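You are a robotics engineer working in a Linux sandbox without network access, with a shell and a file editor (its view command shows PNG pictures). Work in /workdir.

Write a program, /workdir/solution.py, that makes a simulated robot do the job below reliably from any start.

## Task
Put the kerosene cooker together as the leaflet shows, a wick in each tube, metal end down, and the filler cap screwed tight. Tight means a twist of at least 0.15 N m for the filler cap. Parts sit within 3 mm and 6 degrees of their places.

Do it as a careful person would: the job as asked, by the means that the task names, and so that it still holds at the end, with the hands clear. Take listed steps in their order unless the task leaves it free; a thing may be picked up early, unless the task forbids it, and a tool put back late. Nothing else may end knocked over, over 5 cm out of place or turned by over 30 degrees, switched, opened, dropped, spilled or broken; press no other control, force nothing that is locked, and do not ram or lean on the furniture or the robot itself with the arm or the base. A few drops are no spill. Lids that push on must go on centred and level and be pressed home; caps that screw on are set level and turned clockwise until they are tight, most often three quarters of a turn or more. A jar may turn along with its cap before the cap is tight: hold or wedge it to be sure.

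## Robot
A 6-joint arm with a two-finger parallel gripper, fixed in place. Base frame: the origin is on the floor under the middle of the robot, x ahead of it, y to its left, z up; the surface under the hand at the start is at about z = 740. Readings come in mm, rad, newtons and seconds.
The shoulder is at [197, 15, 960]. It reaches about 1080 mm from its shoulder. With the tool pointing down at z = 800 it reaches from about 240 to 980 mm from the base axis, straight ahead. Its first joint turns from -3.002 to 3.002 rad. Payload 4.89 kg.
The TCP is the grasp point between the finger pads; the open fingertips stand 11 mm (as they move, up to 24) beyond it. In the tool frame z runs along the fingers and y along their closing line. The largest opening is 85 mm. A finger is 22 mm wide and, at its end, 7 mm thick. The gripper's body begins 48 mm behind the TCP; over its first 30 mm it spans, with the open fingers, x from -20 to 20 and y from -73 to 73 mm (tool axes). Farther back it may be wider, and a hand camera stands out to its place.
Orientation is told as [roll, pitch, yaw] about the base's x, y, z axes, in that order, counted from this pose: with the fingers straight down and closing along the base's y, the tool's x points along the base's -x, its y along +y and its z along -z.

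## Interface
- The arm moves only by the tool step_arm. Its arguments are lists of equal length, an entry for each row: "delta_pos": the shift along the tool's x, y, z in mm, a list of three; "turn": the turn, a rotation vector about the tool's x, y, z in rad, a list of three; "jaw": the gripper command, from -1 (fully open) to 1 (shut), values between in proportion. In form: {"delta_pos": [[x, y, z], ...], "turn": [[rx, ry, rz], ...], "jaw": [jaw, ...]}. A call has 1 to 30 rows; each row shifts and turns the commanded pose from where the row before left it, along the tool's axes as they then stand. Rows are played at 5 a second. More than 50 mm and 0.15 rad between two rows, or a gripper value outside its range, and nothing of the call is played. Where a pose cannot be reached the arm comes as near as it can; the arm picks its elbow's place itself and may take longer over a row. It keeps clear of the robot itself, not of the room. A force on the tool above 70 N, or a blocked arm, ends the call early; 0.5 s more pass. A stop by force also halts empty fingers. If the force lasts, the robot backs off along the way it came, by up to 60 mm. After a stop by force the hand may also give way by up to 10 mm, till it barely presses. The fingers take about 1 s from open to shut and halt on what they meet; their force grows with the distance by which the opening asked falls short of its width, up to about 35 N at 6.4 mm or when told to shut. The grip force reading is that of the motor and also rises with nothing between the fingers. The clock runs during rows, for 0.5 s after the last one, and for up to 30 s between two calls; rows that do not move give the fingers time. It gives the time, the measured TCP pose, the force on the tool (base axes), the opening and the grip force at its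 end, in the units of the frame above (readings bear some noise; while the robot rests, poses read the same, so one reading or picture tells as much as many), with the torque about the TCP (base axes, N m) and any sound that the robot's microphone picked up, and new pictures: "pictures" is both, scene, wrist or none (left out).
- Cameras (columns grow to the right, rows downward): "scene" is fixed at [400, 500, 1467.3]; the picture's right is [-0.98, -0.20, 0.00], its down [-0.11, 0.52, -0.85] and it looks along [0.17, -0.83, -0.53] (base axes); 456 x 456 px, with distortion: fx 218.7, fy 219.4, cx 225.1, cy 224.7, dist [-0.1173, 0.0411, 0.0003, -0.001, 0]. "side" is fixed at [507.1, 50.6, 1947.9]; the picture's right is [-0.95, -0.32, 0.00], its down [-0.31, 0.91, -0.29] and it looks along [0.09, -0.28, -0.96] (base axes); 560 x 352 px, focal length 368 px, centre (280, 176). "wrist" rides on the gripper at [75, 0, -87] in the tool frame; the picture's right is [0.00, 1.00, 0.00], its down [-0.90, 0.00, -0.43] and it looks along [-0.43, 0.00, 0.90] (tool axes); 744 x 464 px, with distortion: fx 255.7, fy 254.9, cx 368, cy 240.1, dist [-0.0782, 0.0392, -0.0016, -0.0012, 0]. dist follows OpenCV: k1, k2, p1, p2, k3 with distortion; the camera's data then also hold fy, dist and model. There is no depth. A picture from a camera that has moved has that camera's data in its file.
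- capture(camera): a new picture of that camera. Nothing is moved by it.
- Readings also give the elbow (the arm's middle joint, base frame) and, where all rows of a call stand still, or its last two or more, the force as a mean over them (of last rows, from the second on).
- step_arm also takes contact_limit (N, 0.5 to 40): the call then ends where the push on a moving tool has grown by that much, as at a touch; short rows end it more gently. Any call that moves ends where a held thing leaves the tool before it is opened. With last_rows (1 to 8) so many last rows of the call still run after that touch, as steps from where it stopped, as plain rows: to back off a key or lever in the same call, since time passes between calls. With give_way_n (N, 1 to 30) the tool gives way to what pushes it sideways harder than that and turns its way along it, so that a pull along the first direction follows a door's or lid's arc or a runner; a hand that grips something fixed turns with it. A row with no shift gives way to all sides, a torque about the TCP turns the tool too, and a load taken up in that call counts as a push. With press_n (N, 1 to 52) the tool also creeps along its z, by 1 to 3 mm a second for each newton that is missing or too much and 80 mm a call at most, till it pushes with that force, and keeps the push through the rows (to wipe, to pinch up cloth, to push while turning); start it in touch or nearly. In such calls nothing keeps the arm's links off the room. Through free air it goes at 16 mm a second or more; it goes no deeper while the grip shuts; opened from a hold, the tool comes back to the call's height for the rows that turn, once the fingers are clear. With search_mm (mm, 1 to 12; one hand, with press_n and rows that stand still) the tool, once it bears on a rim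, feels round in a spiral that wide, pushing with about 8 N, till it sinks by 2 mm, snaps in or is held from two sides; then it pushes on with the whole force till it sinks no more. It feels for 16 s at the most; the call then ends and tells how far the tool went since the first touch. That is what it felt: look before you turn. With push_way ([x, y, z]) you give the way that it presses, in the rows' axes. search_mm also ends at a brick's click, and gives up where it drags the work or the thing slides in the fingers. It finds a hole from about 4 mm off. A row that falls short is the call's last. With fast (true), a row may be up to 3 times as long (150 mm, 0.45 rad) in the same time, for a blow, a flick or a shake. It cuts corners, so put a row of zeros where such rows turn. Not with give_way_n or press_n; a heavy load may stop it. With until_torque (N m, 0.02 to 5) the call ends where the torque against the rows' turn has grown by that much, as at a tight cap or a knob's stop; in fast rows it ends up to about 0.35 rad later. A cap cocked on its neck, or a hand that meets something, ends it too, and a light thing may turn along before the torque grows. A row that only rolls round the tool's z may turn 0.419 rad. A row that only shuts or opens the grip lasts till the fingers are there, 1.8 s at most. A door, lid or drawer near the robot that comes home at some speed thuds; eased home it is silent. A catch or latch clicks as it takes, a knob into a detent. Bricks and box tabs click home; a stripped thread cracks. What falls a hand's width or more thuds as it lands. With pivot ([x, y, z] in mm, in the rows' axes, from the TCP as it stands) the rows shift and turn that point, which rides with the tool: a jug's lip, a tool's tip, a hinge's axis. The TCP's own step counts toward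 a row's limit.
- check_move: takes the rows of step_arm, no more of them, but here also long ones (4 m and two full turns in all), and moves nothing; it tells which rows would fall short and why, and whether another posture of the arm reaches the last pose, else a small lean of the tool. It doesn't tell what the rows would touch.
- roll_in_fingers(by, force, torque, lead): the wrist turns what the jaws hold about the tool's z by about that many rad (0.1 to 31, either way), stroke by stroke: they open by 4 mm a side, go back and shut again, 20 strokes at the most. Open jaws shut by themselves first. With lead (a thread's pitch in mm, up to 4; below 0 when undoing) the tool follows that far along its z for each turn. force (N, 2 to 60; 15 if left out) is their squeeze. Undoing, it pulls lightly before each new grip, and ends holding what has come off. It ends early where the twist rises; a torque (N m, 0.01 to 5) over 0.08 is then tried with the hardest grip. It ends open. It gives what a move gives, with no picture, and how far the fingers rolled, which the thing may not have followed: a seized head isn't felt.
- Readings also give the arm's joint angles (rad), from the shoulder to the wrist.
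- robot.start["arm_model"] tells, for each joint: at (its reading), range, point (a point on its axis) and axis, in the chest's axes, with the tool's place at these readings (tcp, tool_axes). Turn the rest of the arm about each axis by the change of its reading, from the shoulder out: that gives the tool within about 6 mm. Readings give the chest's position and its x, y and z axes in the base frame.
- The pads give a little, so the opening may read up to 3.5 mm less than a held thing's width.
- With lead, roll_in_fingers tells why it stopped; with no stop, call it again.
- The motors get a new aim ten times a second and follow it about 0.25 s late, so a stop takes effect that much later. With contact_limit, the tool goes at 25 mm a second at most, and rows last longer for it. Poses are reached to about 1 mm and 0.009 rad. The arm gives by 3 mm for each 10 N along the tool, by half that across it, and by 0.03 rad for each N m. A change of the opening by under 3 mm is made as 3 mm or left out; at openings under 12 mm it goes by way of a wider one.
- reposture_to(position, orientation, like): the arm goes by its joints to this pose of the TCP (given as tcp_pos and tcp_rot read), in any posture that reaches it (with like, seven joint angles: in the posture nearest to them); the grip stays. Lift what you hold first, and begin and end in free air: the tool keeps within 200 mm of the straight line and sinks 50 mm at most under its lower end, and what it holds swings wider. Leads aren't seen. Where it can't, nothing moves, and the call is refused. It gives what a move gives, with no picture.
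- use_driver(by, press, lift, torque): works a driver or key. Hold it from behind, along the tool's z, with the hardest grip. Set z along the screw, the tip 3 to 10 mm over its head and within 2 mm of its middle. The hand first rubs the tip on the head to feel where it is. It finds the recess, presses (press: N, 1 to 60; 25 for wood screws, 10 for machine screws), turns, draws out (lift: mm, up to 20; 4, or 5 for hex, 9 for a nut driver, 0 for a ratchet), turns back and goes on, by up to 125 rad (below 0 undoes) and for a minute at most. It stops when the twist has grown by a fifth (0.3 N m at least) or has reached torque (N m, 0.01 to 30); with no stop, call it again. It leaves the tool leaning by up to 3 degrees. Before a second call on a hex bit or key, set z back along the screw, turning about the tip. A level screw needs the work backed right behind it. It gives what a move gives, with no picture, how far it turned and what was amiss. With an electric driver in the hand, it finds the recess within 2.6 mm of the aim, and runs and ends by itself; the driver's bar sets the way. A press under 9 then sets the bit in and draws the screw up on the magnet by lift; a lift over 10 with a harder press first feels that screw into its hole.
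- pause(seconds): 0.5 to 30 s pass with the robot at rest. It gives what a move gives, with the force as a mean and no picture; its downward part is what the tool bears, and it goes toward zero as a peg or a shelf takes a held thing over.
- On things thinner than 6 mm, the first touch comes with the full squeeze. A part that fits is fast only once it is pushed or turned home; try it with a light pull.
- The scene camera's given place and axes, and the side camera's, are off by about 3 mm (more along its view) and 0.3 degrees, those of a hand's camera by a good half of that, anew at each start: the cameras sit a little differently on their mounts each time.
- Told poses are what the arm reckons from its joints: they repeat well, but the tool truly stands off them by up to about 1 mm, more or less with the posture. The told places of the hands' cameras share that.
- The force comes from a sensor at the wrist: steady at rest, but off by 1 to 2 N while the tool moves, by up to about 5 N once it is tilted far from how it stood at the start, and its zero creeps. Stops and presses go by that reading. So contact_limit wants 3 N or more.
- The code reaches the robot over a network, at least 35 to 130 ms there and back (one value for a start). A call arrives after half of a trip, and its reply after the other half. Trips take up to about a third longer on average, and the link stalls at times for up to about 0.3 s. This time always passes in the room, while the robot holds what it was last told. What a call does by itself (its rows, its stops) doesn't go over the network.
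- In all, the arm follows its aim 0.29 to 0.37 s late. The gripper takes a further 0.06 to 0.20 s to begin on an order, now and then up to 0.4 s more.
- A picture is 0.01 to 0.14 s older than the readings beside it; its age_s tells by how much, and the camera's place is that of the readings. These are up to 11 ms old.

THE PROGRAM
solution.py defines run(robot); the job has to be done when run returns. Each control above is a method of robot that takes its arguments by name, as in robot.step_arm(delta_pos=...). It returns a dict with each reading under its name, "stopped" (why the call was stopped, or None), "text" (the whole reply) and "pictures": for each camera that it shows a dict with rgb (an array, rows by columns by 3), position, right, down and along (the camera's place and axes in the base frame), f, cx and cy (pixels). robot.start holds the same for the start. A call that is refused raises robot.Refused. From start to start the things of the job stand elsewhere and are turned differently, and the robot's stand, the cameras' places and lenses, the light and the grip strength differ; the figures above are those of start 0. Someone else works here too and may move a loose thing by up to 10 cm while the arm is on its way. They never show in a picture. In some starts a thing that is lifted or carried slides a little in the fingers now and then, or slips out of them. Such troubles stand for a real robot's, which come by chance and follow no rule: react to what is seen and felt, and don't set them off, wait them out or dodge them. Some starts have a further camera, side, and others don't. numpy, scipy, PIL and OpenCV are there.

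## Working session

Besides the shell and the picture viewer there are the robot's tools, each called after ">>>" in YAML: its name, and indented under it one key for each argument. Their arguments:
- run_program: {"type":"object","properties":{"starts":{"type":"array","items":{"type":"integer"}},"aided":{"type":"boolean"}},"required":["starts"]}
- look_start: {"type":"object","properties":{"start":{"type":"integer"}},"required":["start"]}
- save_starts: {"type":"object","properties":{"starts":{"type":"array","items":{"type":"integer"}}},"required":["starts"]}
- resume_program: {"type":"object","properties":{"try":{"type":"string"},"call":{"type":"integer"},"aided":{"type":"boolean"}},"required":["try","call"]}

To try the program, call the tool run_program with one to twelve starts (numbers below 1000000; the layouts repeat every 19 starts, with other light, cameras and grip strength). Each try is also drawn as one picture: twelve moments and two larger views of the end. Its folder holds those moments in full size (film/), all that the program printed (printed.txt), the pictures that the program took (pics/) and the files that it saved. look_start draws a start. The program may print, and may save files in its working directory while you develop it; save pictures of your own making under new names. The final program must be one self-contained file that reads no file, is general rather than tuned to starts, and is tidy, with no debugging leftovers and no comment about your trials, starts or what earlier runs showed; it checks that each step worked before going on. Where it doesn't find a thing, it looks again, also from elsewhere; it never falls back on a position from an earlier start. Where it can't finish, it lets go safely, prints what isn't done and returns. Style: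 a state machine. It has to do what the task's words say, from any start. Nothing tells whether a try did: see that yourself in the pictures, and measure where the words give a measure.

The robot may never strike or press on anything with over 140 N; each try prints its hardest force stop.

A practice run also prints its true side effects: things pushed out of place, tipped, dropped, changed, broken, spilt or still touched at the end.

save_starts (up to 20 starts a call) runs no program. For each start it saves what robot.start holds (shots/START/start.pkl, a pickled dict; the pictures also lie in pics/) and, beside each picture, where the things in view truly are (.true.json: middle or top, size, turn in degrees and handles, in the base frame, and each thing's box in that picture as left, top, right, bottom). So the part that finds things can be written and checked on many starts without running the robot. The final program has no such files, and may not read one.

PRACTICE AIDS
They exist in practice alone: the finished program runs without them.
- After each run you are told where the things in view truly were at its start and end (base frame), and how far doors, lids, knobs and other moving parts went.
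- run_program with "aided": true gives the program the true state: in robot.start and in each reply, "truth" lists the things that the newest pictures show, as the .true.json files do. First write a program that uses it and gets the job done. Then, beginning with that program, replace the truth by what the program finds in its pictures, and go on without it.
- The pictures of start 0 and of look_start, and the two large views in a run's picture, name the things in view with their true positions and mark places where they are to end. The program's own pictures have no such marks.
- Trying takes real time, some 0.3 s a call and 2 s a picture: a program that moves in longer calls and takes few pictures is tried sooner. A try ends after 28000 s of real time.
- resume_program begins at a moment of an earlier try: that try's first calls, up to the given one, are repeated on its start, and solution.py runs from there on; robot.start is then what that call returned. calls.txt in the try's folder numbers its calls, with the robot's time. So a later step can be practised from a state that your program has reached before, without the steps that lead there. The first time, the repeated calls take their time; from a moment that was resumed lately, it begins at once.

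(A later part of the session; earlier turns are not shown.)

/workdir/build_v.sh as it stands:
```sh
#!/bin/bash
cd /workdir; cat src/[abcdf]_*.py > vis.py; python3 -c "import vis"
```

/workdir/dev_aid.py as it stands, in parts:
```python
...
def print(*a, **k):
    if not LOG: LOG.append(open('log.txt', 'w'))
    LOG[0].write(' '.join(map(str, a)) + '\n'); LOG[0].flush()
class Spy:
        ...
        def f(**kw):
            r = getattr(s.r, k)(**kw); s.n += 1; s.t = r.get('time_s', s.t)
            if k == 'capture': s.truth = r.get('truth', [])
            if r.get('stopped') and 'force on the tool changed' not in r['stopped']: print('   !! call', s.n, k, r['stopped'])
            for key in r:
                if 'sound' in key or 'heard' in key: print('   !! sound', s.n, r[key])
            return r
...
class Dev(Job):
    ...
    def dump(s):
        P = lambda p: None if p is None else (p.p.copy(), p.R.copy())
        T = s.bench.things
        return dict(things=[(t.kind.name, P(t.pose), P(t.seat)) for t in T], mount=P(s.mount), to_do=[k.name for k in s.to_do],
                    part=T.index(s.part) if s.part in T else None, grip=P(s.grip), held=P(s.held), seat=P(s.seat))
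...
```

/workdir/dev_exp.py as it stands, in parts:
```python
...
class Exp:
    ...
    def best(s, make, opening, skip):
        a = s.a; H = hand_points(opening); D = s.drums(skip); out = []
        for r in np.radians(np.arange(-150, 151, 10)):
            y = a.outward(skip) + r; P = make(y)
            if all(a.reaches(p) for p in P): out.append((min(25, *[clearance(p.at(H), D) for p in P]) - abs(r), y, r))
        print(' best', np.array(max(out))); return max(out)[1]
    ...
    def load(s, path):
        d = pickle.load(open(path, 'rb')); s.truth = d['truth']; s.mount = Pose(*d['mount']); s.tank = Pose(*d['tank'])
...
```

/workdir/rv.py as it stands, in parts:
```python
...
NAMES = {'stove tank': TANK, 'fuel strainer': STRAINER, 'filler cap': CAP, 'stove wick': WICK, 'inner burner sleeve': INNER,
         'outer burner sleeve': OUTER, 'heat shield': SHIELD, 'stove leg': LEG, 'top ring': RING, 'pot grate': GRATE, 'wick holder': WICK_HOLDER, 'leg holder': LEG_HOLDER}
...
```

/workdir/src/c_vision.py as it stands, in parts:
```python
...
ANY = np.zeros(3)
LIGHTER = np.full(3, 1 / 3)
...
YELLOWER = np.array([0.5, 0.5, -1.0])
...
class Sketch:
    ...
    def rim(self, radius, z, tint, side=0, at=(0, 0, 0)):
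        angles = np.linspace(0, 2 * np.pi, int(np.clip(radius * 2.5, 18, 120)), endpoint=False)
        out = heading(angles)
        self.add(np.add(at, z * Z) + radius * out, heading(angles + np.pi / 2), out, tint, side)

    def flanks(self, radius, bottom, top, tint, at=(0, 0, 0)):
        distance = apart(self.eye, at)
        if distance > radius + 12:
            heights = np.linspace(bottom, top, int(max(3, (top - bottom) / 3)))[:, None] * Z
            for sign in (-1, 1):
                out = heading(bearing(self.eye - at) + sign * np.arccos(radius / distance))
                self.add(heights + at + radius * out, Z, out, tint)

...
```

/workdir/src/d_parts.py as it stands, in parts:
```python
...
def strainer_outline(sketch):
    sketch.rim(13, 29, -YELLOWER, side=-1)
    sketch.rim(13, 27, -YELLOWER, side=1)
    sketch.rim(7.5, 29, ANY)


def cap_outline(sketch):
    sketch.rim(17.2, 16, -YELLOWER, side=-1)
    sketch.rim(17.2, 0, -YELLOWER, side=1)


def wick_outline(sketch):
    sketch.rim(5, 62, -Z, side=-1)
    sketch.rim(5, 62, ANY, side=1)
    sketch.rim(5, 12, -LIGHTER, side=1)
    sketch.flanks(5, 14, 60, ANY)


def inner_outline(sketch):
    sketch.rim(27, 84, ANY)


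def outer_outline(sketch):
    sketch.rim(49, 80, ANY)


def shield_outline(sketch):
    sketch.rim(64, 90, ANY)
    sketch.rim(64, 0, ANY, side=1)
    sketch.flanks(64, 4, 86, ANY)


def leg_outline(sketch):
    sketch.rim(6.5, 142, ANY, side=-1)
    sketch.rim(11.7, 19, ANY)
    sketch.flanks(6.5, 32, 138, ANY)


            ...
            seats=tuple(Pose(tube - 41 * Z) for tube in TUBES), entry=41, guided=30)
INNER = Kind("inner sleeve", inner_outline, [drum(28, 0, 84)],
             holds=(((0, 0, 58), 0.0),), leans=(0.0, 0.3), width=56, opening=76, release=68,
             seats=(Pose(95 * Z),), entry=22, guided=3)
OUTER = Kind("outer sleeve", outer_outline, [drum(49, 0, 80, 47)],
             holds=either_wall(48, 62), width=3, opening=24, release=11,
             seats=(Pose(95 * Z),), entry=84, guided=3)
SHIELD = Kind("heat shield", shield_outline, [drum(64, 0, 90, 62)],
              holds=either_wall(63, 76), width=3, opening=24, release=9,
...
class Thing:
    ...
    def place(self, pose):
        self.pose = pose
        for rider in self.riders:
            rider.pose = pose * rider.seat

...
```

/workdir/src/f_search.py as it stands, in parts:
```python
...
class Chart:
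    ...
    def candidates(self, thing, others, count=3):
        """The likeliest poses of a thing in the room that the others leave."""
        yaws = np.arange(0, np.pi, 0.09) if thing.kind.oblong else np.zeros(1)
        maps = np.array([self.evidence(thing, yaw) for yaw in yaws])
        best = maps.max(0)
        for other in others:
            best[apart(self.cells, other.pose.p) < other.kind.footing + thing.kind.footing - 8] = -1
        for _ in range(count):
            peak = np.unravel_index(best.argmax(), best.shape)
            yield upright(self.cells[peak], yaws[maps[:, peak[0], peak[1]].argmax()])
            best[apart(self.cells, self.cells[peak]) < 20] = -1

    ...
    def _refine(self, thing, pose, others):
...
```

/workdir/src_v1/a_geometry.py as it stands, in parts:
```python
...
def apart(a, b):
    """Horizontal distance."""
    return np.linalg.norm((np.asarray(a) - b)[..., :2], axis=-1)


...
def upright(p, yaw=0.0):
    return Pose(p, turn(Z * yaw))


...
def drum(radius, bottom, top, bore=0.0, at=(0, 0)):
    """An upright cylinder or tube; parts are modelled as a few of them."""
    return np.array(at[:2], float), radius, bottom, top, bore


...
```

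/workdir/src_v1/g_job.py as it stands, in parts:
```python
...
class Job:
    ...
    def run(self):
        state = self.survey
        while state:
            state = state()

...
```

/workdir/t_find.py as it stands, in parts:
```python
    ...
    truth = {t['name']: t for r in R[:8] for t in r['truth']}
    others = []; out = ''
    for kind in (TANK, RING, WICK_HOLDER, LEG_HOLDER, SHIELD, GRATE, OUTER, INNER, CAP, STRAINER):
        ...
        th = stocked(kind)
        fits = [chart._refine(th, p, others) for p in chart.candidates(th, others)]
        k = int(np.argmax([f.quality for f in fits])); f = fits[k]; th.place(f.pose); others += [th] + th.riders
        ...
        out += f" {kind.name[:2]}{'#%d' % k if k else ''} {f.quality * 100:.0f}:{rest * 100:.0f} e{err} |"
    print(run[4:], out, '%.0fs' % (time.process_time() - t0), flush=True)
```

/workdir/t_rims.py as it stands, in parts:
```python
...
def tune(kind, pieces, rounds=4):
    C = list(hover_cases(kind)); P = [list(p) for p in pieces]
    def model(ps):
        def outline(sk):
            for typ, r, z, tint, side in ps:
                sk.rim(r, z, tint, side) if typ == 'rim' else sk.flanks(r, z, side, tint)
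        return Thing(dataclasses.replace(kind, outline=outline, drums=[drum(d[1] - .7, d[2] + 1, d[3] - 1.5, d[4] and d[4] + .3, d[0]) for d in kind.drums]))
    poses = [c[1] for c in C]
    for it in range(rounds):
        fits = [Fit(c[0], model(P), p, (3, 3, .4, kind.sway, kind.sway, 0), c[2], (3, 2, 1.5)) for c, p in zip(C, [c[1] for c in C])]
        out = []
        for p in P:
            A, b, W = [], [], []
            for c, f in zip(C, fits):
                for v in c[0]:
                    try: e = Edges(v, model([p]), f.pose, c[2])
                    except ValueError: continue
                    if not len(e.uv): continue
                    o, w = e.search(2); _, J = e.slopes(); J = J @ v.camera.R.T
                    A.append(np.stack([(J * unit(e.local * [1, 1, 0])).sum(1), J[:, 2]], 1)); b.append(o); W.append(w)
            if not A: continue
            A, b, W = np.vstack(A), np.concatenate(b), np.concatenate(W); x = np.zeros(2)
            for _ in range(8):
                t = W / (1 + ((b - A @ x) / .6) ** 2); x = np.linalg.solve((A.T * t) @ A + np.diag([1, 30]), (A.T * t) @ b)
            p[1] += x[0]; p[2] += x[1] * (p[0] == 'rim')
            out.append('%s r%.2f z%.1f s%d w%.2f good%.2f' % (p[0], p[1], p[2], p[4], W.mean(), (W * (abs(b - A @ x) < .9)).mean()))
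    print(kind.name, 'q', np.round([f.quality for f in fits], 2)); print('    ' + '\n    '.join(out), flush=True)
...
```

View /tmp/a.png

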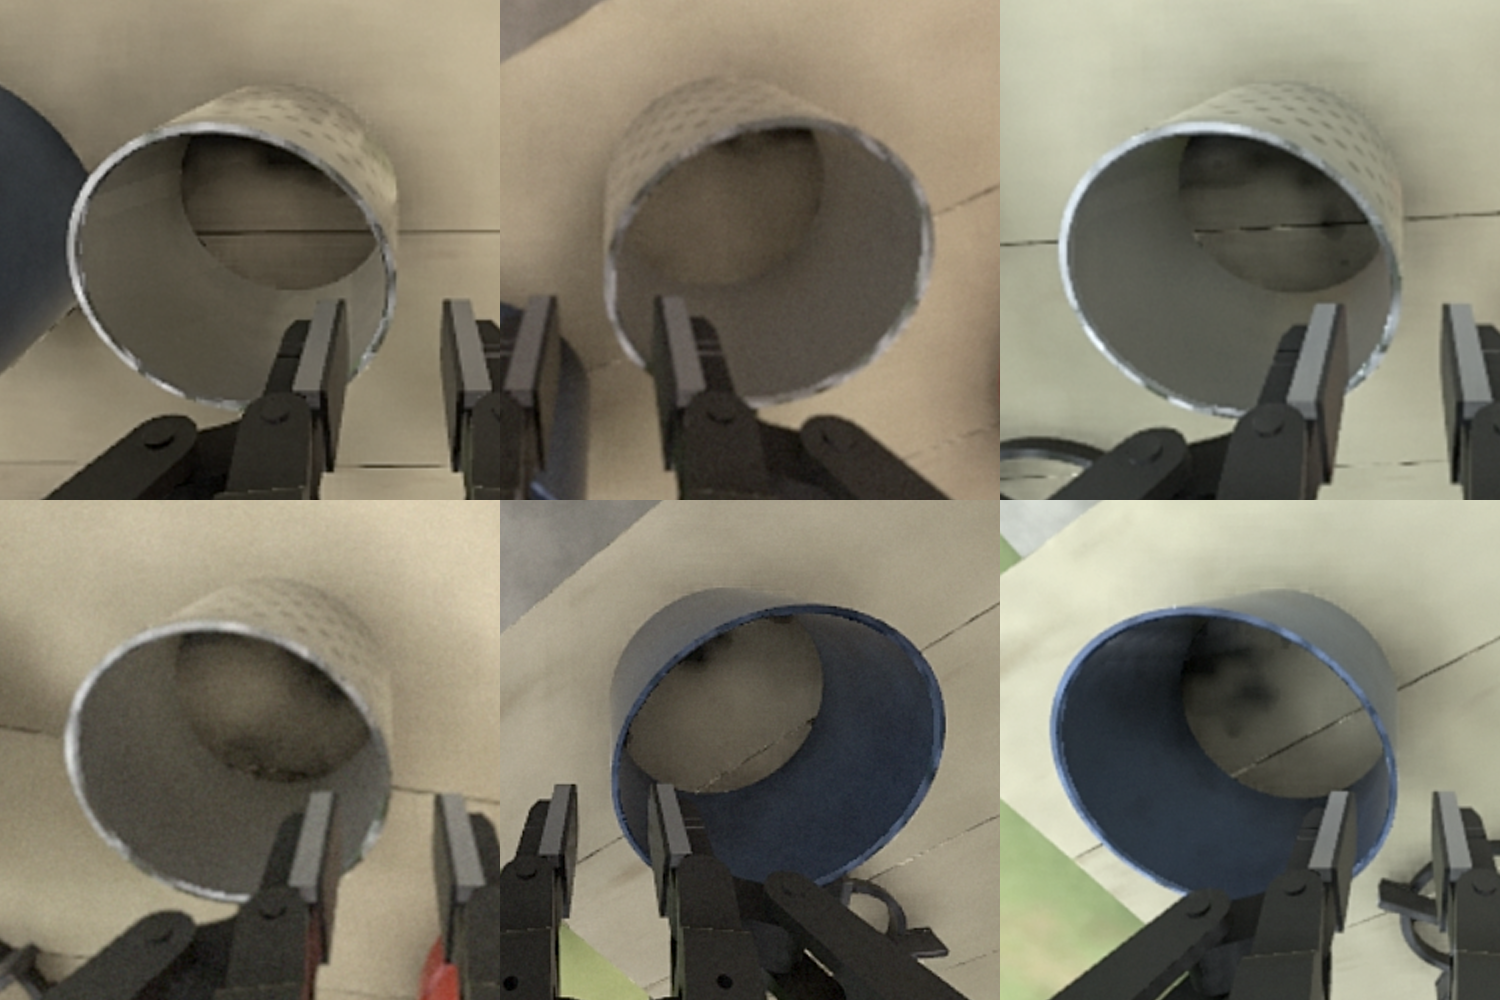

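```bash
cd /workdir; python3 - <<'E'
s=open('/workdir/src/d_parts.py').read()
def rep(a,b):
    global s
    assert a in s, a
    s=s.replace(a,b)
rep('''    sketch.rim(13, 29, -YELLOWER, side=-1)
    sketch.rim(13, 27, -YELLOWER, side=1)
    sketch.rim(7.5, 29, ANY)''','''    sketch.rim(12.8, 29, -YELLOWER, side=-1)
    sketch.rim(12.9, 27.2, -YELLOWER, side=1)
    sketch.rim(7.9, 29, ANY)''')
rep('''    sketch.rim(17.2, 16, -YELLOWER, side=-1)
    sketch.rim(17.2, 0, -YELLOWER, side=1)''','''    sketch.rim(17.1, 15.7, -YELLOWER, side=-1)
    sketch.rim(16.9, 0.3, -YELLOWER, side=1)
    sketch.flanks(17.1, 2, 14, -YELLOWER)''')
rep('''    sketch.rim(5, 62, -Z, side=-1)
    sketch.rim(5, 62, ANY, side=1)
    sketch.rim(5, 12, -LIGHTER, side=1)
    sketch.flanks(5, 14, 60, ANY)''','''    sketch.rim(4.9, 62, -Z, side=-1)
    sketch.rim(4.9, 62, ANY, side=1)
    sketch.rim(4.9, 12.5, -LIGHTER, side=1)
    sketch.flanks(4.8, 14, 60, ANY)''')
rep("sketch.rim(27, 84, ANY)","sketch.rim(28, 82, ANY)")
rep("    sketch.rim(49, 80, ANY)","    sketch.rim(48.9, 80, ANY)\n    sketch.rim(46.6, 80, LIGHTER)")
rep('''    sketch.rim(64, 90, ANY)
    sketch.rim(64, 0, ANY, side=1)
    sketch.flanks(64, 4, 86, ANY)''','''    sketch.rim(63.8, 89.7, ANY)
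    sketch.rim(61.6, 90, ANY, side=1)
    sketch.rim(64, 0, ANY, side=1)
    sketch.rim(61.4, 0.5, ANY, side=-1)''')
rep('''    sketch.rim(6.5, 142, ANY, side=-1)
    sketch.rim(11.7, 19, ANY)''','''    sketch.rim(6.8, 142.3, ANY)
    sketch.rim(11.9, 19.5, ANY)''')
rep("[drum(28, 0, 84)]","[drum(28, 0, 82)]")
rep("[drum(49, 0, 80, 47)]","[drum(49, 0, 80, 46.5)]")
rep("[drum(64, 0, 90, 62)]","[drum(64, 0, 90, 61.5)]")
open('/workdir/src/d_parts.py','w').write(s)
s=open('/workdir/src/f_search.py').read()
rep("yield upright(self.cells[peak], yaws[maps[:, peak[0], peak[1]].argmax()])","yield best[peak], upright(self.cells[peak], yaws[maps[:, peak[0], peak[1]].argmax()])")
open('/workdir/src/f_search.py','w').write(s)
s=open('/workdir/t_find.py').read()
a=s.index("        fits = [chart._refine"); b=s.index("    print(run[4:]")
s=s[:a]+'''        C = list(chart.candidates(th, others)); fits = [chart._refine(th, p, others) for _, p in C]
        k = int(np.argmax([f.quality * c[0] for f, c in zip(fits, C)])); f = fits[k]; th.place(f.pose); others += [th] + th.riders
        rest = max([(g.quality * c[0], c[0], g.quality, g.count) for g, c in zip(fits, C) if apart(g.pose.p, f.pose.p) > 8] + [(0, 0, 0, 0)])
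        t = [t for n, t in truth.items() if NAMES.get(n) is kind]
        err = apart(t[0]['centre'], f.pose.p) if t else -1
        out.append((run, kind.name, k, C[k][0], f.quality, f.count, *rest[1:], err))
    pickle.dump(out, open('/tmp/find_%s.pkl' % run, 'wb'))
'''
s=s.replace("out = ''","out = []")
open('/workdir/t_find.py','w').write(s)
E
cat > t_sum.py <<'E'
import pickle,glob,numpy as np
A=[r for f in glob.glob('/tmp/find_*.pkl') for r in pickle.load(open(f,'rb'))]
for k in dict.fromkeys(a[1] for a in A):
    B=np.array([a[2:] for a in A if a[1]==k],float); w=B[np.argmax(B[:,4]*B[:,5])]
    print('%-12s rank %d | true: ev %.2f-%.2f q %.2f-%.2f n>=%d prod>=%.2f err<=%.0f | false: ev<=%.2f q<=%.2f prod<=%.2f (ev %.2f q %.2f n %d)'%(k,B[:,0].max(),B[:,1].min(),B[:,1].max(),B[:,2].min(),B[:,2].max(),B[:,3].min(),(B[:,1]*B[:,2]).min(),B[:,7].max(),B[:,4].max(),B[:,5].max(),w[4]*w[5],*w[4:7]))
print([(a[0],a[1]) for a in A if a[-1]>6])
E
cat > t_all.sh <<'E'
cd /workdir; ./build_v.sh; export OMP_NUM_THREADS=1 OPENBLAS_NUM_THREADS=1; rm -f /tmp/find_*; (python3 t_find.py 011_start{0,1,2,4,5,6} 010_start{8,17} 012_start7 > /tmp/f1 2>&1 &  python3 t_find.py 012_start{3,9,10,11,12,13,14,15,16,18} > /tmp/f2 2>&1; wait); cat /tmp/f1 /tmp/f2; python3 t_sum.py
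E
bash t_all.sh
```

```text
tank         rank 0 | true: ev 0.22-0.42 q 0.38-0.79 n>=1474 prod>=0.12 err<=5 | false: ev<=0.09 q<=0.13 prod<=0.01 (ev 0.08 q 0.13 n 1494)
top ring     rank 0 | true: ev 0.31-0.50 q 0.77-0.92 n>=841 prod>=0.26 err<=3 | false: ev<=0.12 q<=0.15 prod<=0.02 (ev 0.12 q 0.13 n 1025)
wick holder  rank 0 | true: ev 0.44-0.59 q 0.60-0.77 n>=1085 prod>=0.28 err<=1 | false: ev<=0.45 q<=0.66 prod<=0.28 (ev 0.43 q 0.64 n 1408)
leg holder   rank 0 | true: ev 0.28-0.45 q 0.67-0.77 n>=780 prod>=0.19 err<=2 | false: ev<=0.27 q<=0.54 prod<=0.14 (ev 0.26 q 0.52 n 1636)
heat shield  rank 0 | true: ev 0.44-0.62 q 0.59-0.83 n>=274 prod>=0.26 err<=3 | false: ev<=0.32 q<=0.37 prod<=0.11 (ev 0.32 q 0.34 n 830)
grate        rank 0 | true: ev 0.16-0.44 q 0.73-0.86 n>=695 prod>=0.13 err<=3 | false: ev<=0.09 q<=0.13 prod<=0.01 (ev 0.09 q 0.11 n 1251)
outer sleeve rank 0 | true: ev 0.45-0.67 q 0.53-0.82 n>=472 prod>=0.28 err<=3 | false: ev<=0.21 q<=0.24 prod<=0.05 (ev 0.20 q 0.24 n 838)
inner sleeve rank 0 | true: ev 0.49-0.77 q 0.68-0.97 n>=193 prod>=0.34 err<=3 | false: ev<=0.37 q<=0.45 prod<=0.12 (ev 0.34 q 0.36 n 210)
filler cap   rank 0 | true: ev 0.51-0.72 q 0.52-0.82 n>=151 prod>=0.30 err<=2 | false: ev<=0.44 q<=0.88 prod<=0.22 (ev 0.25 q 0.88 n 18)
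strainer     rank 0 | true: ev 0.47-0.70 q 0.49-0.93 n>=102 prod>=0.25 err<=3 | false: ev<=0.33 q<=0.37 prod<=0.11 (ev 0.28 q 0.37 n 101)
[]
```

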